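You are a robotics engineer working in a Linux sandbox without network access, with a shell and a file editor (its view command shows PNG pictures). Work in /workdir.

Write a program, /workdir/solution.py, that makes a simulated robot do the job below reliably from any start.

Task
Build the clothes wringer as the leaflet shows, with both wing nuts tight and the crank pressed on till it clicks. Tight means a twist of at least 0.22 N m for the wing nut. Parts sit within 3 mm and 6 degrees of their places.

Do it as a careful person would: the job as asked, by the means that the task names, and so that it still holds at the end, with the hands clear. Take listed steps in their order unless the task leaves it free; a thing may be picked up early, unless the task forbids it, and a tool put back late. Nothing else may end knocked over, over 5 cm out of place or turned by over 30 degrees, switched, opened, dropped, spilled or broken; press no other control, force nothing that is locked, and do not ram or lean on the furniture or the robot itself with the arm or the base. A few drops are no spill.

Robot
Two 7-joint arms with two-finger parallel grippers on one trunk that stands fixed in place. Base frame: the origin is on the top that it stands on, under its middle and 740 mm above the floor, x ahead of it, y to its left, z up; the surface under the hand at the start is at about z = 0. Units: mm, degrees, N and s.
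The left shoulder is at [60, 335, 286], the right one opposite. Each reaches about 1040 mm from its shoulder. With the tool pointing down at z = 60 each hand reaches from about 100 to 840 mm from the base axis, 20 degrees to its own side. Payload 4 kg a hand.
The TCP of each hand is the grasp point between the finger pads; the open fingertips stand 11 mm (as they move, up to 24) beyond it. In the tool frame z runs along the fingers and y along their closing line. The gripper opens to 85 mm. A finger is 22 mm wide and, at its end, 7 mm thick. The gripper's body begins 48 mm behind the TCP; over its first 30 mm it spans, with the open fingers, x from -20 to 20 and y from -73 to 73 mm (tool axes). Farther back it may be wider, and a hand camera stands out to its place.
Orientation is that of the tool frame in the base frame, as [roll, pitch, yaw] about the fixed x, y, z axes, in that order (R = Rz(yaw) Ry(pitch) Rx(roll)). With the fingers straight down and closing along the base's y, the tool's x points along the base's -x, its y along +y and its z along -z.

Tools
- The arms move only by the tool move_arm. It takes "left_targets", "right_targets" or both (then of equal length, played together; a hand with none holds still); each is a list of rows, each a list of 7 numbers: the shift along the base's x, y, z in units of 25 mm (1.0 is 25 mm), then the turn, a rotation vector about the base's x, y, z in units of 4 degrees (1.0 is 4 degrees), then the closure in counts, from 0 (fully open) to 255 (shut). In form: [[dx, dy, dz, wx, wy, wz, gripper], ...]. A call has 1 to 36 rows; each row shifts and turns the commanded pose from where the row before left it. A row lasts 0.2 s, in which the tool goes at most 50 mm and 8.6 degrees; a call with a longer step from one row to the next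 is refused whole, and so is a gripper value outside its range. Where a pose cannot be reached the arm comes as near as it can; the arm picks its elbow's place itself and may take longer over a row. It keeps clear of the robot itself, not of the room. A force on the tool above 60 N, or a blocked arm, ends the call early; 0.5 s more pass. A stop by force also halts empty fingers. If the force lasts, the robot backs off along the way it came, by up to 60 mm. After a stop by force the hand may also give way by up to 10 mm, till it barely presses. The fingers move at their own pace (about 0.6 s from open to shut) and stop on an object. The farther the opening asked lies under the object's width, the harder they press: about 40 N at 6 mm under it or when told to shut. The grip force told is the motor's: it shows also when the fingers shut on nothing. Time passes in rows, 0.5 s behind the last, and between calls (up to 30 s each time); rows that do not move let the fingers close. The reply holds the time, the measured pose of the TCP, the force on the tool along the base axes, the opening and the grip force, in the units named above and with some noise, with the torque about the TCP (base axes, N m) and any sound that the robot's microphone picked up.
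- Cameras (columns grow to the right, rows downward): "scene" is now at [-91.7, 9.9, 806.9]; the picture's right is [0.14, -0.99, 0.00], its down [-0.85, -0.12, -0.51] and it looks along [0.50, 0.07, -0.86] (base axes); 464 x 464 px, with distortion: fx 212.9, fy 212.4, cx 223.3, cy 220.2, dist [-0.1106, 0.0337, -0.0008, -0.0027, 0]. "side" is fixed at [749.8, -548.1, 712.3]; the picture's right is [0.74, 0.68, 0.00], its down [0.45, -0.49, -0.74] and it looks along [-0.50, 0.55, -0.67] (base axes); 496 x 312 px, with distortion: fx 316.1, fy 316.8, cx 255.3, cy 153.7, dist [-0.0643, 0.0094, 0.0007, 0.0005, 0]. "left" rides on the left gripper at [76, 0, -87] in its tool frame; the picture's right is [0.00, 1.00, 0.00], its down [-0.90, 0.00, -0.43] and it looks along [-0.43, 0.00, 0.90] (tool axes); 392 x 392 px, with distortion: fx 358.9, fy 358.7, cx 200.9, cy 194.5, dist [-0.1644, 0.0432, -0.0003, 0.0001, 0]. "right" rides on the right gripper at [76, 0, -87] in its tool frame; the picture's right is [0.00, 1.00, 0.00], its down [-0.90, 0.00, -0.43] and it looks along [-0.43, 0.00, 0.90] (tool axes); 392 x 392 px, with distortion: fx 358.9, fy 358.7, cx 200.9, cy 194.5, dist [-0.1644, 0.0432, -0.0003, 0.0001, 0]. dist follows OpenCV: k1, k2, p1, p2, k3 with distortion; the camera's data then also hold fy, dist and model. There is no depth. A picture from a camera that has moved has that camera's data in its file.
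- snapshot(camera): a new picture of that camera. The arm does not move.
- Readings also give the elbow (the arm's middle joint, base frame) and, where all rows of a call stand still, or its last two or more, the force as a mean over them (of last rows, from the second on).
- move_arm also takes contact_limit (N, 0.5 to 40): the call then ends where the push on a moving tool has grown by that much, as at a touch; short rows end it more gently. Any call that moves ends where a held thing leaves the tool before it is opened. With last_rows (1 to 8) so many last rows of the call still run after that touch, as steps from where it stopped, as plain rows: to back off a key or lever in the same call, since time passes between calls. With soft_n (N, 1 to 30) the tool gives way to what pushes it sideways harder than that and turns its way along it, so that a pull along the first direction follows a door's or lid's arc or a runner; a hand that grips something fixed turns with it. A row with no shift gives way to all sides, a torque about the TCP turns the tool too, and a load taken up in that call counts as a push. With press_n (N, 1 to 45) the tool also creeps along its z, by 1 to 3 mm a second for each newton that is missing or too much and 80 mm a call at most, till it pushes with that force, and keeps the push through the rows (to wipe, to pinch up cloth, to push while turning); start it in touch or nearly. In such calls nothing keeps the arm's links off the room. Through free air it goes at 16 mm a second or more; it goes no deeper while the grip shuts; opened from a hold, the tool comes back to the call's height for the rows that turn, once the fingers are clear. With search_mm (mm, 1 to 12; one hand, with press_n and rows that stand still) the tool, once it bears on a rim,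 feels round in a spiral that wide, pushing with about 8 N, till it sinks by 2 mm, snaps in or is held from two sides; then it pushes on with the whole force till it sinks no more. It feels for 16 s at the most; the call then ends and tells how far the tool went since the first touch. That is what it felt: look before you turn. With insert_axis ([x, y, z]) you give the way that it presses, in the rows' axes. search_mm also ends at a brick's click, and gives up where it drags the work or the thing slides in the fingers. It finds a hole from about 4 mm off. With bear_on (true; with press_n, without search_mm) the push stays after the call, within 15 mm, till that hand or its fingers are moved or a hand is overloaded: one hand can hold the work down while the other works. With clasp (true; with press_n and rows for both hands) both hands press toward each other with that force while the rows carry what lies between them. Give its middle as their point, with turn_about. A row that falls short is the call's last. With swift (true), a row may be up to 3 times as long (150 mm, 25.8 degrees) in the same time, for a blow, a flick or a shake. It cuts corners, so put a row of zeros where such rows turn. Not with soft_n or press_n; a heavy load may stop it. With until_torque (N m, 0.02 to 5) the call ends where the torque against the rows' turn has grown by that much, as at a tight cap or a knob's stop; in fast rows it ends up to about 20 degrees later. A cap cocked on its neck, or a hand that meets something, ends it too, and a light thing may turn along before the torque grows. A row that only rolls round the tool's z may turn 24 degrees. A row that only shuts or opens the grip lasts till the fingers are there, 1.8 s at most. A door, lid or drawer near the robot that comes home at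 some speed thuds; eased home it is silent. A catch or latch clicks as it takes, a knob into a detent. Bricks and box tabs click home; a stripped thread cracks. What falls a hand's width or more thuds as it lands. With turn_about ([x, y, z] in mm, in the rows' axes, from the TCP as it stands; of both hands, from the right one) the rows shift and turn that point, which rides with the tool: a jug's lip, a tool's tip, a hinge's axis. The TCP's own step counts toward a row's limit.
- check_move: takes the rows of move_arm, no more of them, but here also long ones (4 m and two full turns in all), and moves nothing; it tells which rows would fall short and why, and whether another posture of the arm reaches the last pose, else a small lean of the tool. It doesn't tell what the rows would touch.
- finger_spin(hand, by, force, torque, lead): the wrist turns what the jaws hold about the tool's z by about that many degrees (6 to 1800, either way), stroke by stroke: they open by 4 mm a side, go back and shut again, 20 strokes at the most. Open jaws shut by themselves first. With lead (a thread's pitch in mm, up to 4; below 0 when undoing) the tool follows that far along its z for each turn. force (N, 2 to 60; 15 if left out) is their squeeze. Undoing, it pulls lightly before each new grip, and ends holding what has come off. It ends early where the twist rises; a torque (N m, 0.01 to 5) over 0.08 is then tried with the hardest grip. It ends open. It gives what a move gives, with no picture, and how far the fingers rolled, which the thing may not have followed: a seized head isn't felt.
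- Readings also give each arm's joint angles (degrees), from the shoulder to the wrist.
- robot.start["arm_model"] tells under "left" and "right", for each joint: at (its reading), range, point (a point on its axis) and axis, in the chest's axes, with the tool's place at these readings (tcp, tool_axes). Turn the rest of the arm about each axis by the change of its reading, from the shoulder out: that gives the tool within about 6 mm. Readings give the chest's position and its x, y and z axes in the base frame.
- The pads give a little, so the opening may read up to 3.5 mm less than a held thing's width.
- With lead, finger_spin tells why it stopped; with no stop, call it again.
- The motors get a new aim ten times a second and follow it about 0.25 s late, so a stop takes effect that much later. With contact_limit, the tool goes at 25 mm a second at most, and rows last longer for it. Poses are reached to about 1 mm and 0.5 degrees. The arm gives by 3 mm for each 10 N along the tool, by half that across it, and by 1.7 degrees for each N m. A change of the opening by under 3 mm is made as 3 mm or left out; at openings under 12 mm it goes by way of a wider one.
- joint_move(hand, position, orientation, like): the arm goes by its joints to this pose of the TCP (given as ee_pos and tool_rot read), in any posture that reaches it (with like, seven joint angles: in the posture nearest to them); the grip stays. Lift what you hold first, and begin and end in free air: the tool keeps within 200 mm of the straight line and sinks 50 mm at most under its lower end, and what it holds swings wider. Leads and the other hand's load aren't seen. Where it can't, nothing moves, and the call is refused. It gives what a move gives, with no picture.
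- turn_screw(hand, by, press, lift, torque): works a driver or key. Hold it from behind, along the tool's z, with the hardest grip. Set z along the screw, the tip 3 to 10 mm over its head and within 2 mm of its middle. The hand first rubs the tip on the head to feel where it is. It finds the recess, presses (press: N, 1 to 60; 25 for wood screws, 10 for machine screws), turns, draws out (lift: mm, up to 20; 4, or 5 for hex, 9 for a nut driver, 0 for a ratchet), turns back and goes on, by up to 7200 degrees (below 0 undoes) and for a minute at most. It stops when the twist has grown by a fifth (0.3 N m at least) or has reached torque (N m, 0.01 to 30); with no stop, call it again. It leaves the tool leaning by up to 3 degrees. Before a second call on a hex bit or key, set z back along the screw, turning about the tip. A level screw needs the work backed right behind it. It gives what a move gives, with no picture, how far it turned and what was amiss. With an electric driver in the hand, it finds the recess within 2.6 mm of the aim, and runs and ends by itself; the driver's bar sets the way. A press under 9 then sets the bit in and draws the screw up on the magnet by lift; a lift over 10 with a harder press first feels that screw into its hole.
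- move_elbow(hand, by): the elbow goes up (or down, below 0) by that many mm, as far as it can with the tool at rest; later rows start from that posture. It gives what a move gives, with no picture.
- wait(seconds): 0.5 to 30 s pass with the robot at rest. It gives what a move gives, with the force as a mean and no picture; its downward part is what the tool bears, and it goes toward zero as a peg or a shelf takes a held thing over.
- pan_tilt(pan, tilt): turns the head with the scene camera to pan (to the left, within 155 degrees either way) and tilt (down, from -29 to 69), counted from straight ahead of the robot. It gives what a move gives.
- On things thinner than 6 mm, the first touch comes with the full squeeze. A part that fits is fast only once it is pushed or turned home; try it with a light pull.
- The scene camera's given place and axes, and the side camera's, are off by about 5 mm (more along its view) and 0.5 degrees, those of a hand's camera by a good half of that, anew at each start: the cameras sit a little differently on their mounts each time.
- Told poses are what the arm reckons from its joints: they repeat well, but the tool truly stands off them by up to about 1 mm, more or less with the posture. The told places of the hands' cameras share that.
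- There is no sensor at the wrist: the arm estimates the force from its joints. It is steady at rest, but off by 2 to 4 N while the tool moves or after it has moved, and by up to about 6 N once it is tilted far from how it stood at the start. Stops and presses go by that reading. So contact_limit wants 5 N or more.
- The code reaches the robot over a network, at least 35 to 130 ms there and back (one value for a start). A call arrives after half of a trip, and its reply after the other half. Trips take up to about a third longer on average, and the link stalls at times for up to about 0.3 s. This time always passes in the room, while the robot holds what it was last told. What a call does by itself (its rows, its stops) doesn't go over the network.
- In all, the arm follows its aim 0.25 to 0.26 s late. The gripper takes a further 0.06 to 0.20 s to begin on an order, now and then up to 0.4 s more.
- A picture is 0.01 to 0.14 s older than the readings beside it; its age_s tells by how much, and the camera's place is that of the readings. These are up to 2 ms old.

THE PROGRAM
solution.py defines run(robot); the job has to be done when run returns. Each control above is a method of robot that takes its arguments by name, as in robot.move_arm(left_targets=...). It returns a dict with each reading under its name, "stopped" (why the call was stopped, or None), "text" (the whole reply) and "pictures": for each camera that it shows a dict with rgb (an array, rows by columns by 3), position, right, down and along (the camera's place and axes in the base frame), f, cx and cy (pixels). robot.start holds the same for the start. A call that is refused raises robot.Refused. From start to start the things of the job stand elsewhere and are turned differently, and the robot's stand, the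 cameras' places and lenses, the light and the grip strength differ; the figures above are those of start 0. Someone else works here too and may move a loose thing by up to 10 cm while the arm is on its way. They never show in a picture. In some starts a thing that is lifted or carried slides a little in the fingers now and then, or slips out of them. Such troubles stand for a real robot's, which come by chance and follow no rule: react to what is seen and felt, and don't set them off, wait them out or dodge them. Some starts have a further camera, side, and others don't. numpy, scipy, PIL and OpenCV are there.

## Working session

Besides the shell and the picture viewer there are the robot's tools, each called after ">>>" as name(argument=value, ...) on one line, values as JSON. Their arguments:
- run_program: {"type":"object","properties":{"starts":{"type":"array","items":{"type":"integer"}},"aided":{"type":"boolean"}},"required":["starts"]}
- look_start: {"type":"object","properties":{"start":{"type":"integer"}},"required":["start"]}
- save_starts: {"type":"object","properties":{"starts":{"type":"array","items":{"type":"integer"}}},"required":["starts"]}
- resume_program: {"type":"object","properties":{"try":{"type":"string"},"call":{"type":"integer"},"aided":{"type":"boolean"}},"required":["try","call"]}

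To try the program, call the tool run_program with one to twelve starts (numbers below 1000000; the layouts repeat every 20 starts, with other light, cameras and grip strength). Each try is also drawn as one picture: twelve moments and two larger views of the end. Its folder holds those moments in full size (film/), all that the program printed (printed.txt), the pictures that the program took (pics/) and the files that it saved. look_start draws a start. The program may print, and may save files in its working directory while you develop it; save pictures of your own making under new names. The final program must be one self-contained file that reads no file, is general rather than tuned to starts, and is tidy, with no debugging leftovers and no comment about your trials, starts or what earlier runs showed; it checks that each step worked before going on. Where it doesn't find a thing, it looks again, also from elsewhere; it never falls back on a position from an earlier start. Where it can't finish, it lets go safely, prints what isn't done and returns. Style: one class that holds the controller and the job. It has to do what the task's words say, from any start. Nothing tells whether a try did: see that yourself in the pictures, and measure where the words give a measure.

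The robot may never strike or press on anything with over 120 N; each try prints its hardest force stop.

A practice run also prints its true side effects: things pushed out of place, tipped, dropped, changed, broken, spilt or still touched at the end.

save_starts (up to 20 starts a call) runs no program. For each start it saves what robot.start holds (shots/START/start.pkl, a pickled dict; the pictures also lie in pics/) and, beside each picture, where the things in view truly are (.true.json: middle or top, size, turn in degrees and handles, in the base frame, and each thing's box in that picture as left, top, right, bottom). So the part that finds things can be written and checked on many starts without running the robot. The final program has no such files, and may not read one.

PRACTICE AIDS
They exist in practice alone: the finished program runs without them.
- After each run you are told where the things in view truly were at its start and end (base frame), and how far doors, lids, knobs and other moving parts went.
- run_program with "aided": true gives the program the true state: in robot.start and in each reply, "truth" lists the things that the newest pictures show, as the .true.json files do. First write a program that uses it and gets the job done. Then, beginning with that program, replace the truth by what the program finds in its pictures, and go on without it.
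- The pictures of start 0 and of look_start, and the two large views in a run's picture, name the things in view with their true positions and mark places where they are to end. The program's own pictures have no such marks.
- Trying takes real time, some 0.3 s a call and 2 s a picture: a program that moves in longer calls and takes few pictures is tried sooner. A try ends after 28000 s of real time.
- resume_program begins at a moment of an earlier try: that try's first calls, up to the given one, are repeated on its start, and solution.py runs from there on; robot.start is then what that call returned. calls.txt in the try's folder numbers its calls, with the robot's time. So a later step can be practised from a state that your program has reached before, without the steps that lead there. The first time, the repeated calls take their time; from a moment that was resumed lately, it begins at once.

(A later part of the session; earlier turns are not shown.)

```bash
cd /workdir; cat src/1_geo* src/0_dev*
```

```text
"""Builds the clothes wringer with two arms and their hand cameras."""
from contextlib import suppress
from functools import cache
from itertools import product, takewhile
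from types import SimpleNamespace

import cv2
import numpy as np
from scipy.spatial import ConvexHull
from scipy.spatial.transform import Rotation

X, Y, Z = np.eye(3)


# ---------------------------------------------------------------- poses (4 x 4, mm and degrees)

def shift(x=0.0, y=0.0, z=0.0):
    pose = np.eye(4)
    pose[:3, 3] = x, y, z
    return pose


def turn(axis, angle=1.0):
    pose = np.eye(4)
    pose[:3, :3] = Rotation.from_rotvec(np.multiply(axis, angle), degrees=True).as_matrix()
    return pose


def nudge(six):
    """Pose from a shift and a rotation vector."""
    return shift(*six[:3]) @ turn(six[3:])


def about(pose, six):
    """The pose shifted and turned about its own origin, along the base's axes."""
    return shift(*(pose[:3, 3] + six[:3])) @ turn(six[3:]) @ shift(*-pose[:3, 3]) @ pose


def six_of(pose):
    return np.r_[pose[:3, 3], Rotation.from_matrix(pose[:3, :3]).as_rotvec(degrees=True)]


def inv(pose):
    return np.linalg.inv(pose)


def apply(pose, points):
    return np.asarray(points, float) @ pose[:3, :3].T + pose[:3, 3]


def norm(v):
    return np.linalg.norm(v, axis=-1)


def heading(v):
    return np.degrees(np.arctan2(v[1], v[0]))


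def level(pose):
    """The pose with its z axis upright."""
    return shift(*pose[:3, 3]) @ turn(Z, heading(pose[:3, 0]))


def wrap(angle, period=360.0):
    return (angle + period / 2) % period - period / 2


# ---------------------------------------------------------------- shapes made of convex solids

def box(x, y, z):
    return np.array([(a, b, c) for a in x for b in y for c in z], float)


def lathe(axis, profile, at=(0, 0, 0), sides=24):
    """Round solid about a coordinate axis; the profile lists (place on the axis, radius)."""
    angle = np.arange(sides) * 2 * np.pi / sides
    rings = [np.c_[np.full(sides, s), r * np.cos(angle), r * np.sin(angle)] for s, r in profile]
    return np.roll(np.vstack(rings), axis, axis=1) + at


def slab(axis, span, outline):
    """A convex outline in the other two coordinates, drawn out along a coordinate axis."""
    return np.array([np.insert(np.array(p, float), axis, s) for s in span for p in outline])


def mirrored(solids, *signs):
    return list(solids) + [s * sign for sign in signs for s in solids]


def depth_in(planes, points):
    """How far the points lie inside the deepest solid (negative outside)."""
    return np.max([-(points @ p[:, :3].T + p[:, 3]).max(-1) for p in planes], axis=0)


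def make_shape(solids, spacing=2.5):
    """Bounding planes of the solids and sample points on their edges."""
    planes, samples = [], []
    for corners in solids:
        hull = ConvexHull(corners)
        normal = hull.equations[:, :3]
        planes.append(np.unique(hull.equations.round(5), axis=0))
        for i, neighbours in enumerate(hull.neighbors):
            for k, j in enumerate(neighbours):
                if j > i and normal[i] @ normal[j] < 0.9999:
                    a, b = corners[np.delete(hull.simplices[i], k)]
                    count = max(1, round(norm(b - a) / spacing))
                    for t in (np.arange(count) + 0.5) / count:
                        samples.append(np.r_[a + t * (b - a), (b - a) / norm(b - a), normal[i], normal[j]])
    point, tangent, face_a, face_b = np.split(np.array(samples), 4, axis=1)
    sharp = (face_a * face_b).sum(1) < 0.85
    angle = (np.arange(12) + 0.5)[:, None, None] * np.pi / 6
    ring = point + 0.2 * (np.cos(angle) * face_a + np.sin(angle) * np.cross(tangent, face_a))
    filled = (depth_in(planes, ring) > 0).sum(0)
    keep = (filled < 12) & ~(sharp & (filled == 6))
    return SimpleNamespace(planes=planes, point=point[keep], tangent=tangent[keep], face_a=face_a[keep],
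                           face_b=face_b[keep], sharp=sharp[keep], corners=np.vstack(solids))
import pickle as _pk, time as _t, os as _os
np.set_printoptions(precision=2, suppress=True, linewidth=200)
def log(*a):
    with open('log.txt', 'a') as f: f.write(' '.join(' '.join(map(str,a)).split()).replace('[ ','[')+'\n')
class Spy:
    """numbers the calls, logs them and keeps the truth"""
    def __init__(s, r, n=0):
        s.r = r; s.start = r.start; s.Refused = r.Refused; s.n = n; s.truth = r.start.get('truth'); s.t0=_t.time(); s.quiet=False; s.seen={}; s.fuse=None
    def __getattr__(s, name):
        def f(**k):
            s.n += 1
            if name == 'move_arm' and s.fuse is not None and _W.load and 'contact_limit' not in k:
                rows = k[_W.hand + '_targets']
                if s.fuse < len(rows):
                    del rows[s.fuse + 4:]
                    for r in rows[s.fuse:]: r[6] = max(r[6] - 50, 0)
                    rows.append([0] * 6 + [rows[-1][6]]); del rows[36:]; s.fuse = None; s.seen = {}; log('INJECTED DROP')
                else: s.fuse -= len(rows)
            try: o = getattr(s.r, name)(**k)
            except s.Refused as e: s.n -= 1; log('REFUSED', name, e); raise
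            if name == 'snapshot':
                s.truth = o.get('truth'); s.pic = o['pictures'][k['camera']]
                for t in s.truth or []: s.seen[t['name'], tuple(np.round(np.array(t['centre'])/15))] = t
                log(f'#{s.n} snap', k['camera'])
            elif name == 'check_move': log(f'#{s.n} check', o['text'])
            else:
                h = k.get('hand') or ('left' if 'left_targets' in k else 'right')
                opt = {a: b for a, b in k.items() if 'targets' not in a and a != 'hand' and name != 'joint_move'}
                extra = [l for l in o['text'].split('\n') if l and not l.startswith(('time','left_','right_','chest','head','left joints','right joints','stopped')) and name!='move_elbow']
                log(f"#{s.n} t{o['time']:.0f}/{_t.time()-s.t0:.0f} {name if name!='move_arm' else len(k[h+'_targets'])} {h[0]}", opt or '', np.array(o[h+'_ee_pos']), np.array(o[h+'_tool_rot']), 'F', np.array(o.get(h+'_mean force', o[h+'_contact_force'])), 'T', np.array(o[h+'_torque']), 'o', o[h+'_opening'], o[h+'_grip_force'], 'j', np.round(o[h+'_joint angles']).astype(int), (o['stopped'] or '')[:110], extra or '')
            return o
        return f
def overlay(view, items, tag, others=(), scale=2):
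    im = cv2.resize(view.rgb.clip(0, 255).astype(np.uint8), None, fx=scale, fy=scale, interpolation=cv2.INTER_CUBIC)
    for i, (shape, pose) in enumerate(items):
        for q in seen_edges(view, shape, pose, items[:i] + items[i+1:] + list(others))[1]:
            cv2.circle(im, tuple(int(round(x)) for x in (q + 0.5) * scale - 0.5), 1, (0, 255, 255) if i else (255, 0, 255), -1)
    cv2.imwrite(tag + '.jpg', im[::-1, ::-1, ::-1])
    _pk.dump(dict(rgb=view.rgb.astype(np.uint8), tool=view.tool, camera=view.camera, focal=view.focal, centre=view.centre, dist=view.dist, poses=[p for _, p in items],
                  opening=_W.reading('opening'), table=_W.table[_W.hand], truth=_W.robot.truth, frame=_W.frames.get(_W.hand), nbuilt=len(_W.built), hand=_W.hand), open(tag + '.pkl', 'wb'))
def keep(w, tag):
    d = {k: v for k, v in vars(w).items() if k not in ('robot', 'state', 'todo', 'built', 'loose', 'fixtures')}
    d['done'] = len(w.built); d['leaflet'] = [p for _, p in w.fixtures[len(ROBOT):]]
    d['loose'] = [(t.name, t.pose, [r is t.rest for r in t.part.rests].index(True), t.middle) for t in w.loose]
    _pk.dump(d, open(f'state_{w.robot.n}.pkl', 'wb')); log('==== KEEP', tag, w.robot.n)
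def restore(w, path):
    d = _pk.load(open(path, 'rb')); n = d.pop('done')
    w.todo = STEPS[n:]; w.built = [(s.part, s.seat) for s in STEPS[:n]]; w.fixtures = ROBOT + [(LEAFLET, p) for p in d.pop('leaflet')]
    w.loose = [SimpleNamespace(name=a, part=PARTS[a], pose=p, rest=PARTS[a].rests[r], middle=m) for a, p, r, m in d.pop('loose')]
    w.clicked = False; vars(w).update(d); w.robot.n = int(path.split('_')[-1][:-4])
def truly(w, name, pose):
    ts = [t for t in (w.robot.truth or []) if t['name'].replace('wringer ', '') in ([name] if name else PARTS) and (name or 'frame' not in t['name'])]
    if not ts: return ''
    t = min(ts, key=lambda t: norm((true_pose(t) - pose)[:3, 3]))
    return f"TRUE {t['centre']} y{t['yaw']} t{t['tilt']} d{pose[:3, :3].T @ (true_pose(t) - pose)[:3, 3]}"
def dev_run(robot):
    global _W
    import traceback
    robot = Spy(robot)
    if RESUME:
        w = _W = Wringer.__new__(Wringer); w.robot = robot; restore(w, RESUME)
        w.state = robot.r.wait(seconds=0.5); robot.n += 1
    else: w = _W = Wringer(robot)
    try: w.build()
    except Exception: log(traceback.format_exc()); print(traceback.format_exc())
    log('END', w.state['time'])
def true_pose(t):
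    n = t['name']; P = shift(*t['centre']) @ turn(Z, t['yaw'])
    if n == 'wringer frame': return P @ shift(z=-101)
    if n == 'drip pan': return P @ shift(z=-11)
    if 'block' in n: return P
    if n == 'crank roller': return P @ turn(Z, 90) @ shift(x=-18)
    if n == 'top roller': return P @ turn(Z, 90)
    if n == 'leaf spring': return P @ shift(z=-9)
    if n == 'top bar': return P @ shift(z=-8)
    if n == 'wing nut': return P @ turn(X, t['tilt']) @ shift(z=-11.5)
    if n == 'wringer crank': return P @ turn(Z, -90) @ turn(X, 90) @ shift(-35, 0, 24)
    return P
```

```bash
cd /workdir; cat src/2_parts*
```

```text
# ---------------------------------------------------------------- the wringer's parts and the hand

HALF_TURN = turn(Z, 180)
DOWN = np.diag([-1.0, 1.0, -1.0, 1.0])
SIDE = {"left": 1, "right": -1}
UPRIGHT, STUD_Y, FRAME_TOP, STUD_TOP = 95.0, 18.0, 165.8, 202.0
ON_TABLE, ON_FOOT, ON_BAR = FLOORS = 3.0, 14.0, 182.0
LEVELS = np.array([0.0, 4.0, 11.5, 16.8, ON_BAR])  # table, tray, the frame's foot, drip pan, top bar
OUTLINE_POINTS = 233


def frame_solids():
    cheek = slab(0, (88.4, 101.6), [(6.85, 11.5), (37.3, 11.5), (27.9, FRAME_TOP), (9.45, FRAME_TOP), (6.85, 160.8)])
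    sill = box((88.4, 101.6), (-6.85, 6.85), (11.5, 44))
    stud = lathe(2, [(FRAME_TOP, 3.8), (STUD_TOP, 3.8)], (UPRIGHT, STUD_Y, 0))
    return [box((-122, 122), (-55, 55), (2, 11.5))] + mirrored([cheek, cheek * [1, -1, 1], sill, stud], [-1, -1, 1])


def pan_solids():
    walls = [box((-69.6, 69.6), (27.5, 28.8), (0, 22)), box((73.3, 74.6), (-23.8, 23.8), (0, 22))]
    return [box((-74, 74), (-28.2, 28.2), (0, 1.8))] + mirrored(walls, [-1, -1, 1])


def block_solids(half):
    flange = box((8.15, 12.6), (-12.8, 12.8), (-half, half))
    return [box((-8.15, 8.15), (-6, 6), (-half, half))] + mirrored([flange], [-1, 1, 1])


ROLLER = [lathe(0, [(-79.7, 18.5), (-78.2, 20), (78.2, 20), (79.7, 18.5)], sides=32)]


def shaft(end):
    return lathe(0, [(-110, 5), (end, 5)])


def spring_solids():
    def leaf(a, b, half):
        return slab(1, (-half, half), [a, b, (b[0], b[1] + 3.5), (a[0], a[1] + 3.5)])
    arm = [leaf((18, 13.6), (50.5, 8.4), 13), leaf((50.5, 8.4), (84.8, 0.5), 13), leaf((84.8, 0), (106, 0), 5.6)]
    return [leaf((-18, 13.6), (18, 13.6), 13)] + mirrored(arm, [-1, 1, 1])


def bar_solids():
    hole_rim = lathe(2, [(15, 4.65), (16.3, 4.65)], (UPRIGHT, STUD_Y, 0), 16)
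    return [box((-110, 110), (-29, 29), (0, 16))] + mirrored([hole_rim], [-1, -1, 1])


def nut_solids():
    wing = slab(1, (-1.8, 1.8), [(7.2, 2.6), (11.5, 2.6), (19.5, 12.2), (19.9, 21.1), (12.9, 22.7), (7.2, 12)])
    bore_rim = lathe(2, [(11, 4.3), (12.3, 4.3)], sides=12)
    return [lathe(2, [(0, 9), (12, 9)]), bore_rim] + mirrored([wing], [-1, 1, 1])


def crank_solids():
    handle = lathe(0, [(24.5, 6.8), (32.4, 10.1), (63, 12.3), (69.5, 7.75)], (0, 0, -47.3))
    return [lathe(0, [(0, 11.7), (24.5, 11.7)]), box((16.4, 24.5), (-6.5, 6.5), (-53.7, -9)), handle]


def tip_reach(opening):
    """How far the fingertips stand beyond the TCP."""
    return np.sqrt(57.15 ** 2 - (opening / 2 - 5.2) ** 2) - 32.4


def pad_solids(opening):
    tip = tip_reach(opening)
    outline = [(-10.9, tip - 37.3), (10.9, tip - 37.3), (10.9, tip - 3.3), (8.1, tip), (-8.1, tip), (-10.9, tip - 3.3)]
    return mirrored([slab(1, (opening / 2, opening / 2 + 6.6), outline)], [1, -1, 1])


def finger_solids(opening):
    tip, inner = tip_reach(opening), opening / 2
    links = np.vstack([box((-13.5, 13.5), (inner, inner + 14), [tip - 37]),
                       box((-20, 20), (inner, max(inner + 31, 62)), [-48])])
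    return mirrored([box((-11, 11), (inner, inner + 7.5), (tip - 37, tip)), links], [1, -1, 1])


@cache
def hand_shape(opening):
    return make_shape(finger_solids(opening) + [
        box((-20, 20), (-73, 73), (-78, -48)), lathe(2, [(-90, 38), (-170, 46), (-350, 50)], sides=12),
        box((-53, -30), (-25, 25), (-118, -78)), box((66, 102), (-25, 25), (-115, -80)),
        box((0, 84), (-45, 45), (-160, -110))], 6)


@cache
def finger_shape(opening):
    """The fingers with a margin, as they hide things from the hand's camera."""
    return make_shape([solid + np.sign(solid - solid.mean(0)) * [1, 0.5, 1] for solid in finger_solids(opening)], 50)


def gap(a, pose_a, b, pose_b):
    """About how far apart two shapes are, up to 30; negative where they overlap."""
    between = inv(pose_a) @ pose_b
    nearest = 30.0
    for shape, points in ((a, apply(between, b.point)), (b, apply(inv(between), a.point))):
        points = points[np.all((points > shape.corners.min(0) - 30) & (points < shape.corners.max(0) + 30), axis=1)]
        if len(points):
            nearest = min(nearest, -depth_in(shape.planes, points).max())
    return nearest


def make_rest(shape, body, up):
    """A way to lie on a level top, with points on and around the body for matching its outline."""
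    pose = np.eye(4)
    pose[:3, :3] = Rotation.align_vectors([Z], [up])[0].as_matrix()
    pose[2, 3] = -apply(pose, shape.corners)[:, 2].min()
    corners = apply(pose, np.vstack(body))
    low, high = corners.min(0), corners.max(0)
    margin = 4 + 0.04 * norm(high - low)
    lattice = np.arange(OUTLINE_POINTS)[:, None] * [1, 144, 0] / OUTLINE_POINTS % 1
    spots = (low - margin + lattice * (high - low + 2 * margin)) * [1, 1, 0]
    columns = spots[:, None] + np.arange(high[2], 0, -1.0)[:, None] * Z
    filled = depth_in(shape.planes[:len(body)], apply(inv(pose), columns)) > -0.3
    points, on = columns[np.arange(OUTLINE_POINTS), filled.argmax(1)], filled.any(1)
    points[~on, 2] = np.median(points[on, 2])
    return SimpleNamespace(pose=pose, points=points, on=on, radius=norm((high - low)[:2]) / 2,
                           middle=points[on].mean(0))


def make_part(body, colours, ups=(Z,), trim=(), spacing=2.5):
    """A shape with the tints of its body (see tint) and the directions that can point up when it lies loose."""
    part = make_shape([*body, *trim], spacing)
    part.colours = np.array(colours)
    part.rests = [make_rest(part, body, up) for up in ups]
    return part


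WOOD = np.array([(0.0, 0.0, 0.1), (0.05, -0.08, -0.4)])
PAPER = [(-0.14, 0.2, 0.25), (-0.14, 0.2, -0.2)]
GREEN = [(-0.42, 0.12, -0.25)]
BRASS = [(0.08, -0.47, -0.1), (0.0, -0.35, 0.45), (-0.17, -0.12, 0.75), (-0.21, 0.22, 0.8)]
PARTS = {
    "frame": make_part(frame_solids(), GREEN),
    "drip pan": make_part(pan_solids(), [(-0.18, 0.25, 0.0), (-0.18, 0.27, 0.55)]),
    "bearing block": make_part(block_solids(11), BRASS, (Z, X, Y), spacing=1.5),
    "crank roller": make_part(ROLLER, [(-0.14, 0.13, 0.5)], trim=[shaft(146), lathe(0, [(122.3, 9), (126.3, 9)])]),
    "top roller": make_part(ROLLER, [(0.42, 0.07, -0.3)], trim=[shaft(110)]),
    "pressure block": make_part(block_solids(14), [(0.11, 0.07, -0.6), (0.05, 0.15, -0.25)], (Z, X, Y), spacing=1.5),
    "leaf spring": make_part(spring_solids(), [(-0.25, 0.38, -0.45)]),
    "top bar": make_part(bar_solids(), [(0.16, -0.13, -0.05), (0.1, 0.03, 0.25)]),
    "wing nut": make_part(nut_solids(), BRASS, (Z, (0.32, 0.95, 0), (-0.32, 0.95, 0), (0, 0.85, -0.53)), spacing=1.5),
    "crank": make_part(crank_solids()[:2], GREEN, [(0.09, side, 0.055) for side in (1, -1)], crank_solids()[2:], 1.5),
}
FRAME, NUT, CRANK = PARTS["frame"], PARTS["wing nut"], PARTS["crank"]
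STUD = make_shape([lathe(2, [(0, 3.8), (20, 3.8)])], 1.0)
SPIGOT = make_shape([lathe(0, [(122.3, 9), (126.3, 9)]), lathe(0, [(126.3, 5), (146, 5)])], 1.0)
LEAFLET = make_shape([slab(1, (-215, 215), [(-5, 0), (192, 0), (134, 268)])], 10)
ROBOT = [(make_shape([box((-30, 45), (-30, 30), (0, 800))], 10), shift()),
         *[(make_shape([lathe(2, [(0, 48), (300, 48)], sides=12)], 10), shift(60, y)) for y in (335, -335)],
         (make_shape([box((-300, 900), (-900, 900), (-100, 0))], 200), shift())]


# ---------------------------------------------------------------- the steps of the leaflet

def make_holds(width, yaws, depth, offsets=(0,), leans=(10, 20, 0, -10, -20), squeeze=8, lying=shift()):
    """Tool poses in a part's own frame, with the fingertips at a depth and at an offset toward the camera.
    A positive lean makes the camera look more steeply down. The first offset and lean are the best."""
    return [SimpleNamespace(
        tool=lying @ turn(Z, yaw) @ shift(-offset, 0, depth) @ DOWN @ turn(Y, lean) @ shift(z=-tip_reach(width)),
        width=width, squeeze=squeeze, cost=abs(offset - offsets[0]) / 150 + abs(lean - leans[0]) / 100)
        for yaw, offset, lean in product(yaws, offsets, leans)]


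def make_step(name, seat, holds, catch, turns=(shift(), HALF_TURN), lifts=(0,), axis=Z, guide=None,
              ways=(shift(),), play=(1.5, 1.5, 1.5, 1, 1, 1), proof=(0.4, 0.17)):
    """A part and its seat in the frame. It goes in along the axis with one of the turns, and the fit gets close at
    the distance catch. lifts are heights from which it may slide home by itself; guide is a (shape, place in the
    frame) to aim by. Once in, it is looked for at each of the ways from its seat, give or take the play;
    proof is the least share of its edges and of its colour that has to show."""
    return SimpleNamespace(name=name, part=PARTS[name], seat=seat, holds=holds, catch=catch, turns=turns,
                           lifts=lifts, axis=axis, guide=guide, ways=ways, play=play, proof=proof)


ENDS, SIDES = (0, 180), (90, 270)
AXLE = shift(z=72.4)
NUT_SEAT, NUT_THREAD, NUT_FORK = 182.0, 8.0, 22.0
NUT_ON_RIM = shift(y=-9) @ turn(X, 37) @ shift(y=9)
ROLLER_HOLDS = make_holds(40, ENDS, -9, (20, 12, 4, -4, -12, -20, -28))
NUT_HOLDS = make_holds(40, SIDES, 5, leans=(0, 10, -10, 20, -20))
HUB_HOLD = make_holds(24, [180], -3, [-5], [-34])[0]
CRANK_HOLDS = [hold for side in (90, -90)
               for hold in make_holds(24, [180], -3, [-5], (-34, -30, -38), lying=turn(X, side))]
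TIPPING_HOLDS = {"wing nut": [hold for depth, aside, lean in ((3.5, 0, 0), (5.3, 5.5, 18), (5.3, -5.5, -18))
                              for hold in make_holds(12, ENDS, depth, [aside], [lean], lying=shift(z=6) @ turn(X, -90))],
                 "bearing block": make_holds(26, ENDS + SIDES, 0, leans=(45, -45)),
                 "pressure block": make_holds(26, ENDS + SIDES, 0, leans=(45, -45))}
STEPS = [
    make_step("drip pan", shift(z=15), make_holds(58, ENDS, 10, range(12, -33, -4), squeeze=3), 5),
    *[make_step("bearing block", shift(x, 0, 56), make_holds(26, SIDES, 2, (0, 4, -4)), 121, lifts=range(24, 90, 4))
      for x in (UPRIGHT, -UPRIGHT)],
    make_step("crank roller", AXLE, ROLLER_HOLDS, 17, [shift()]),
    make_step("top roller", shift(z=112.3), ROLLER_HOLDS, 59),
    *[make_step("pressure block", shift(x, 0, 131.5), make_holds(26, SIDES, 5, (0, 4, -4)), 49)
      for x in (UPRIGHT, -UPRIGHT)],
    make_step("leaf spring", shift(z=145.5), make_holds(26, ENDS, 5, (10, 0, -10)), 21),
    make_step("top bar", shift(z=166), make_holds(58, ENDS, 5, (15, 5), (20, 10, 0, -10)), 36),
    *[make_step("wing nut", shift(*stud, NUT_SEAT + NUT_THREAD), NUT_HOLDS, 12, [turn(Z, a) for a in range(0, 360, 20)],
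                guide=(STUD, shift(*stud, NUT_SEAT)), play=(0.5, 0.5, 2, 0.3, 0.3, 8),
                ways=[shift(z=z) @ turn(Z, a) for z in (-1, -6) for a in range(0, 180, 20)])
      for stud in ((UPRIGHT, STUD_Y), (-UPRIGHT, -STUD_Y))],
    make_step("crank", AXLE @ shift(126.3), CRANK_HOLDS, 20,
              [turn(X, side + roll) for roll in (0, 15, -15, 30, -30) for side in (90, -90)], axis=X,
              guide=(SPIGOT, AXLE), play=(1.5, 1.5, 0.3, 6, 6, 0.5), proof=(0.56, 0.05),
              ways=[turn(X, a) for a in range(-128, 129, 8)]),
]
POKES = [(0, 0), (1, 0), (-1, 0), (0, 1), (0, -1), (2, 0), (-2, 0), (1.2, 1.2), (-1.2, -1.2), (1.2, -1.2),
         (-1.2, 1.2), (0, 2), (0, -2), (3, 0), (-3, 0)]


# ---------------------------------------------------------------- the arms' reach

def lean_of(pose):
    """Rotation vector that leans a tool from pointing straight down to this pose."""
    axis = np.cross(-Z, pose[:3, 2])
    return axis / max(norm(axis), 1e-9) * np.degrees(np.arctan2(norm(axis), -pose[2, 2]))


def yaw_of(pose):
    return heading((turn(-lean_of(pose)) @ pose @ DOWN)[:3, 0])


def tool_at(point, yaw, lean=(0, 0, 0)):
    return shift(*point) @ turn(lean) @ turn(Z, yaw) @ DOWN


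def overhead(point, yaw):
    """The tool pose at which the hand's camera is at the point and looks straight down."""
    return tool_at(point, yaw) @ turn(Y, 25) @ shift(-76, 0, 87)


def wrist_from_shoulder(hand, pose):
    return apply(pose, [0, 0, -310]) - [60, 332 * SIDE[hand], 286]


def easy_yaw(hand, pose):
    """The yaw at which the last joint is near the middle of its range."""
    return heading(wrist_from_shoulder(hand, pose)) + 175 * SIDE[hand]


def strain(hand, pose):
    """How awkward a pose is for the arm: about 1 where a joint reaches its end."""
    wrist = wrist_from_shoulder(hand, pose)
    span = norm(wrist)
    if not 250 < span < 705:
        return 10.0
    out = np.r_[wrist[:2], 0] / norm(wrist[:2])
    pitch = np.arcsin(wrist[2] / span) - np.arccos((span ** 2 + 314 ** 2 - 421 ** 2) / (2 * span * 314))
    bend = np.degrees(np.arccos((np.cos(pitch) * out + np.sin(pitch) * Z) @ pose[:3, 2]))
    roll = abs(wrap(yaw_of(pose) - easy_yaw(hand, pose)))
    return (roll / 200) ** 6 + (bend / 115) ** 16 + (235 / span) ** 10 + (span / 720) ** 12
```

```bash
cd /workdir; cat src/3_vis*
```

```text
# ---------------------------------------------------------------- pictures and fitting shapes to them

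def camera_of(picture):
    camera = np.eye(4)
    camera[:3] = np.c_[picture["right"], picture["down"], picture["along"], picture["position"]]
    return camera


def make_view(picture, tool, mount, opening, table):
    """A hand camera's picture, with the poses of the tool and the camera; table is the table's tint."""
    rgb = picture["rgb"].astype(np.float32)
    tone = cv2.GaussianBlur(rgb / 255, (0, 0), 0.7)
    view = SimpleNamespace(
        rgb=rgb, tool=tool, camera=tool @ mount, blockers=[(finger_shape(round(opening)), tool)],
        tint=tint(255 * tone) - table, fingers=np.zeros(rgb.shape[:2], np.float32),
        slopes=[cv2.Scharr(tone, cv2.CV_32F, *order, scale=1 / 32) for order in ((1, 0), (0, 1))],
        level=cv2.GaussianBlur(norm(tone), (0, 0), 3) + 0.25 * np.median(norm(tone)),
        focal=np.array([picture["f"], picture.get("fy", picture["f"])]),
        centre=np.array([picture["cx"], picture["cy"]]), dist=np.array(picture.get("dist", np.zeros(5)), float))
    for solid in finger_solids(opening):
        pixels = project(view, apply(tool, solid[:, None] * 0.5 + solid * 0.5).reshape(-1, 3))
        cv2.fillConvexPoly(view.fingers, cv2.convexHull(pixels.astype(np.int32)), 1.0)
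    return view


def project(view, points, camera=None):
    """Pixels of base-frame points; points outside the field of view land far outside the picture."""
    local = apply(inv(view.camera if camera is None else camera), points)
    flat = local[..., :2] / np.maximum(local[..., 2:], 1.0)
    x, y = flat[..., 0], flat[..., 1]
    k1, k2, p1, p2, k3 = view.dist
    r2 = np.minimum(x * x + y * y, 1.2)
    bent = flat * (1 + r2 * (k1 + r2 * (k2 + r2 * k3)))[..., None]
    bent += np.stack([2 * p1 * x * y + p2 * (r2 + 2 * x * x), p1 * (r2 + 2 * y * y) + 2 * p2 * x * y], -1)
    return np.clip(bent * view.focal + view.centre, -3000, 3000)


def at_height(view, pixels, z):
    """Where the rays of these pixels meet the level z."""
    matrix = np.array([[view.focal[0], 0, view.centre[0]], [0, view.focal[1], view.centre[1]], [0, 0, 1]])
    flat = cv2.undistortPoints(np.array(pixels, float).reshape(-1, 1, 2), matrix, view.dist)[:, 0]
    rays = np.c_[flat, np.ones(len(flat))] @ view.camera[:3, :3].T
    return view.camera[:3, 3] + rays * (z - view.camera[2, 3]) / np.minimum(rays[:, 2:], -0.05)


def in_picture(view, pixels, margin=3):
    return np.all((pixels > margin) & (pixels < np.array(view.rgb.shape[1::-1]) - 1 - margin), axis=-1)


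def sample(image, pixels):
    pixels = pixels.astype(np.float32)
    return cv2.remap(image, pixels[..., 0], pixels[..., 1], cv2.INTER_LINEAR, borderMode=cv2.BORDER_REPLICATE)


def hidden(shape, pose, points, eye):
    """Which of the base-frame points the shape hides from the eye."""
    back = inv(pose)
    points, eye = apply(back, points), apply(back, eye)
    result = np.zeros(len(points), bool)
    for planes in shape.planes:
        near = points @ planes[:, :3].T + planes[:, 3] + 0.15
        rise = planes[:, :3] @ eye + planes[:, 3] + 0.15 - near
        cross = -near / np.where(np.abs(rise) < 1e-9, 1e-9, rise)
        result |= np.where(rise < 0, cross, 0).max(1).clip(0) < np.where(rise >= 0, cross, 1).min(1).clip(None, 1)
    return result


def in_sight(view, points, others):
    """Which of the points are in the picture and hidden neither by the fingers nor by the other things."""
    seen = in_picture(view, project(view, points))
    for shape, pose in [*view.blockers, *others]:
        seen[seen] = ~hidden(shape, pose, points[seen], view.camera[:3, 3])
    return seen


def seen_edges(view, shape, pose, others=()):
    """Edge points of the shape that the view shows: own-frame points, their pixels and normals in the picture."""
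    sight = apply(inv(pose), view.camera[:3, 3]) - shape.point
    front_a, front_b = (sight * shape.face_a).sum(1) > 0, (sight * shape.face_b).sum(1) > 0
    index = np.flatnonzero((front_a != front_b) | (front_a & shape.sharp))
    index = index[in_sight(view, apply(pose, shape.point[index]), [(shape, pose), *others])]
    points = shape.point[index]
    pixels = project(view, apply(pose, points))
    along = project(view, apply(pose, points + shape.tangent[index])) - pixels
    keep = norm(along) > 0.25 * view.focal[0] / norm(sight[index])
    return points[keep], pixels[keep], (along[:, ::-1] * [1, -1] / norm(along)[:, None].clip(1e-6))[keep]


def edge_strength(view, pixels, normals):
    """Colour change across the given normals, less the change along the edge."""
    right, down = (sample(slope, pixels) for slope in view.slopes)
    nx, ny = normals[..., :1], normals[..., 1:]
    return (norm(right * nx + down * ny) - 0.7 * norm(down * nx - right * ny)).clip(0)


def nearest_edges(view, pixels, normals, reach):
    """Distance along each normal to the picture's best edge within reach, and a weight for it."""
    steps = np.arange(-reach - 1, reach + 1.01, 0.5)
    strength = edge_strength(view, pixels[:, None] + steps[:, None] * normals[:, None], normals[:, None])
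    strength /= sample(view.level, pixels[:, None])
    before, middle, after = strength[:, :-2], strength[:, 1:-1], strength[:, 2:]
    merit = np.where((middle >= before) & (middle > after), middle / (middle + 0.02), 0)
    best = (merit * np.exp(-0.5 * (steps[1:-1] / (0.8 * reach)) ** 2)).argmax(1)
    before, middle, after, merit = (a[np.arange(len(best)), best] for a in (before, middle, after, merit))
    fraction = 0.5 * (before - after) / np.minimum(before - 2 * middle + after, -1e-6)
    return steps[1:-1][best] + 0.5 * fraction.clip(-1, 1), merit ** 2


def fit(scene, slack, start=None, reaches=(8, 6, 4, 3, 2, 2)):
    """Finds the numbers for which scene(numbers), a list of (view, camera pose, shape, pose, other things),
    lies on the pictures' edges. slack is how far each number may be from zero."""
    slack = np.array(slack, float)
    numbers = np.zeros(len(slack)) if start is None else np.array(start, float)
    for reach in reaches:
        marks = []
        for view, camera, shape, pose, others in scene(numbers):
            view.camera = camera
            points, pixels, normals = seen_edges(view, shape, pose, others)
            offset, weight = nearest_edges(view, pixels, normals, reach) if len(points) else (np.zeros(0),) * 2
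            marks.append((points, pixels + offset[:, None] * normals, normals, weight))

        def misses(values):
            return np.concatenate([((project(view, apply(pose, points), camera) - found) * normals).sum(1)
                                   for (view, camera, _, pose, _), (points, found, normals, _)
                                   in zip(scene(values), marks)])

        weight = np.concatenate([mark[3] for mark in marks])
        miss = misses(numbers)
        slope = np.stack([(misses(numbers + 0.01 * unit) - miss) / 0.01 for unit in np.eye(len(slack))], 1)
        step = np.zeros(len(slack))
        for _ in range(5):
            trust = 0.25 * weight / (1 + ((miss + slope @ step) / (0.3 * reach)) ** 2)
            step = -np.linalg.solve(slope.T @ (slope * trust[:, None]) + np.diag(slack ** -2.0),
                                    slope.T @ (miss * trust) + numbers / slack ** 2)
        numbers = numbers + step
    return numbers


def agreement(view, shape, pose, others=()):
    """Share of the shape's visible edge points that lie on an edge of the picture."""
    _, pixels, normals = seen_edges(view, shape, pose, others)
    if len(pixels) < 8:
        return 0.0
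    offset, weight = nearest_edges(view, pixels, normals, 2)
    return float(np.mean((np.abs(offset) < 1.2) & (weight > 0.15)))


def tint(rgb):
    """Logarithms of red over green, of blue over green and of green."""
    red, green, blue = np.moveaxis(np.log(rgb + 4), -1, 0)
    return np.stack([red - green, blue - green, green], -1)


def likeness(view, colours):
    """For each pixel, how surely it has one of these tints, which are counted from the table's."""
    def near(anchors):
        return np.max([np.exp(-0.5 * (((view.tint - a) / (0.06, 0.08, 0.35)) ** 2).sum(-1)) for a in anchors], axis=0)
    wanted = near(colours)
    return (wanted / (wanted + near(WOOD) + 0.03)).astype(np.float32)


def outline_match(view, like, rest, points):
    """How well the likeness fills the outline and stays out of its surroundings; points are rows of rest.points."""
    pixels = project(view, points)
    seen = in_picture(view, pixels) & (sample(view.fingers, pixels) < 0.5)
    value = sample(like, pixels) * seen
    on, off = rest.on, ~rest.on
    return (value[:, on].sum(1) / np.maximum(seen[:, on].sum(1), 0.8 * on.sum())
            - 0.7 * value[:, off].sum(1) / np.maximum(seen[:, off].sum(1), 1))


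def refine(views, shape, pose, slack, others=(), reaches=(8, 6, 4, 3, 2, 2)):
    """The pose near the given one that fits the pictures best."""
    return about(pose, fit(lambda n: [(v, v.camera, shape, about(pose, n), others) for v in views], slack, reaches=reaches))


def tipped(thing):
    """Whether a nut or a block lies on its side."""
    return thing.name in TIPPING_HOLDS and abs(thing.pose[2, 2]) < 0.7


def can_roll(thing):
    return thing.part is NUT and tipped(thing)


def tilt_slack(thing):
    return 8 if can_roll(thing) else 3 if thing.part is CRANK else 0.2


def settled(thing):
    """The thing's pose without any tilt that the way it rests does not allow."""
    if can_roll(thing):
        return thing.pose
    yaw = heading((thing.pose @ inv(thing.rest.pose))[:3, 0])
    return shift(*thing.pose[:3, 3]) @ turn(Z, yaw) @ shift(*-thing.rest.pose[:3, 3]) @ thing.rest.pose


def relocate(views, thing, others, moves=((0, 0, 0),), sink=1.0):
    """Renews a loose thing's pose, trying it at each of the moves; gives how well the last picture agrees.
    A small thing's height shows poorly, so it is drawn toward the nearest floor."""
    rolls, tilt = (0, 18, -18, 36, -36) if can_roll(thing) else (0,), tilt_slack(thing)
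    starts = [shift(*move) @ settled(thing) @ turn(Z, roll) for move, roll in product(moves, rolls)] + [thing.pose]
    poses = [refine(views, thing.part, start, [3, 3, sink, tilt, tilt, 4], others) for start in starts]
    thing.pose = max(poses, key=lambda pose: sum(agreement(view, thing.part, pose, others) for view in views))
    if len(views) > 1 and thing.name in TIPPING_HOLDS:
        errors = LEVELS - apply(thing.pose, thing.part.corners)[:, 2].min()
        weights, sight = np.exp(-errors ** 2 / 2), (views[-1].camera - thing.pose)[:3, 3]
        thing.pose = shift(*sight / sight[2] * 0.8 * (errors @ weights) / (weights.sum() + 0.02)) @ thing.pose
    return agreement(views[-1], thing.part, thing.pose, others)


def guesses(view, like, rest, pixel, floor):
    """The poses near a pixel at which the outline matches best: for each fitting turn one, or a row of three."""
    centre = at_height(view, [pixel], floor + rest.middle[2])[0]
    steps = np.linspace(-1, 1, 5 if rest.radius < 60 else 9) * (2 + 0.15 * rest.radius)
    shifts = np.array([centre + (a, b, 0) for a in steps for b in steps])
    yaws = np.linspace(0, 360, int(24 + 0.4 * rest.radius) // 2 * 2, endpoint=False)
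    turned = [turn(Z, yaw) @ shift(*-rest.middle) for yaw in yaws]
    points = np.array([apply(t, rest.points) for t in turned])[:, None] + shifts[:, None]
    match = outline_match(view, like, rest, points.reshape(-1, OUTLINE_POINTS, 3)).reshape(len(yaws), -1)
    best = match.max(1)
    peaks = np.flatnonzero((best >= np.roll(best, 1)) & (best > np.roll(best, -1)))
    return [(best[i], shift(*shifts[match[i].argmax()]) @ turned[i] @ rest.pose @ shift(along), rest)
            for i in peaks[np.argsort(-best[peaks])][:5] for along in ((0,) if rest.radius < 60 else (0, -8, 8))]


def search(view, name, others, floor=ON_TABLE):
    """Sightings of a part that lies loose at about this height, wholly in view; others are known to be there."""
    part = PARTS[name]
    like = likeness(view, part.colours) * (view.fingers < 0.5)
    size = 0.55 * part.rests[0].radius * view.focal[0] / (view.camera[2, 3] - floor)
    mass = cv2.GaussianBlur(cv2.resize(like, None, fx=0.5, fy=0.5, interpolation=cv2.INTER_AREA), (0, 0), size / 2)
    rows, columns = np.nonzero((mass == cv2.dilate(mass, np.ones((9, 9)))) & (mass > 0.05))
    pixels = 2 * np.c_[columns, rows][np.argsort(-mass[rows, columns])] + 0.5
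    sightings = []
    for pixel in pixels[in_sight(view, at_height(view, pixels, floor + 17), others)][:10] if len(pixels) else ():
        options = [guess for rest in part.rests for guess in guesses(view, like, rest, pixel, floor)]
        for match, pose, rest in options:
            if match > max(0.25, *(0.6 * option[0] for option in options)):
                pose = refine([view], part, pose, [4, 4, 1, 0.3, 0.3, 8], reaches=(6, 4, 3, 2, 2))
                points = apply(pose @ inv(rest.pose), rest.points)
                score = agreement(view, part, pose, others) + 0.6 * outline_match(view, like, rest, points[None])[0]
                if in_sight(view, points[rest.on], others).mean() > 0.85:
                    sightings.append(SimpleNamespace(
                        name=name, part=part, pose=pose, rest=rest, middle=points[rest.on].mean(0),
                        score=score + 0.1 * (len(part.rests) > 1 and pose[2, 2] > 0.9)))
    return sorted(sightings, key=lambda sighting: -sighting.score)


def find_leaflet(views):
    """The leaflet's stand as a list of one obstacle: a wide pale face whose foot is turned to the robot."""
    grid = np.stack(np.meshgrid(np.arange(100, 700, 4.0), np.arange(-700, 700, 4.0), 0, indexing="ij"), -1)[:, :, 0]
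    pale = np.full(grid.shape[:2], np.nan, np.float32)
    for view in views:
        pixels = project(view, grid)
        seen = in_picture(view, pixels) & (sample(view.fingers, pixels) < 0.5)
        pale[seen] = np.fmax(pale, sample(likeness(view, PAPER), pixels))[seen]
    band = cv2.blur(np.nan_to_num(pale, nan=0.4), (105, 5))
    rise = band[5:] - 0.7 * band[:-5]
    row, column = np.unravel_index(rise.argmax(), rise.shape)
    return [(LEAFLET, shift(*grid[row + 2, column]))] if rise.max() > 0.5 else []


def in_hand(view, part, held, others=()):
    """The part's pose in the tool's frame, near the given one: it can sink and tip between the pads, and the
    crank's hub can also roll there."""
    if part is CRANK:
        poses = [refine([view], part, view.tool @ held @ turn(X, roll), [1.5, 1.5, 1.5, 6, 6, 6], others)
                 for roll in (0, 11, -11, 22, -22)]
        return inv(view.tool) @ max(poses, key=lambda pose: agreement(view, part, pose, others))
    axes = shift(z=15) @ turn(Y, np.degrees(np.arctan2(-view.tool[2, 0], -view.tool[2, 2])))

    def moved(six):
        return axes @ nudge(six) @ inv(axes) @ held
    return moved(fit(lambda six: [(view, view.camera, part, view.tool @ moved(six), others)], [0.8, 0.3, 3, 0.3, 2, 0.4],
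                     reaches=(12, 10, 8, 6, 4, 3, 2, 2)))


def colour_share(view, part, pose, others):
    """How much of the part's top, as far as it would show at this pose, has the part's colour."""
    rest = max(part.rests, key=lambda rest: rest.pose[2, :3] @ pose[2, :3])
    points = apply(pose @ inv(rest.pose), rest.points[rest.on])
    points = points[in_sight(view, points, others)]
    return sample(likeness(view, part.colours), project(view, points[None])).mean() if len(points) else 0.0
```

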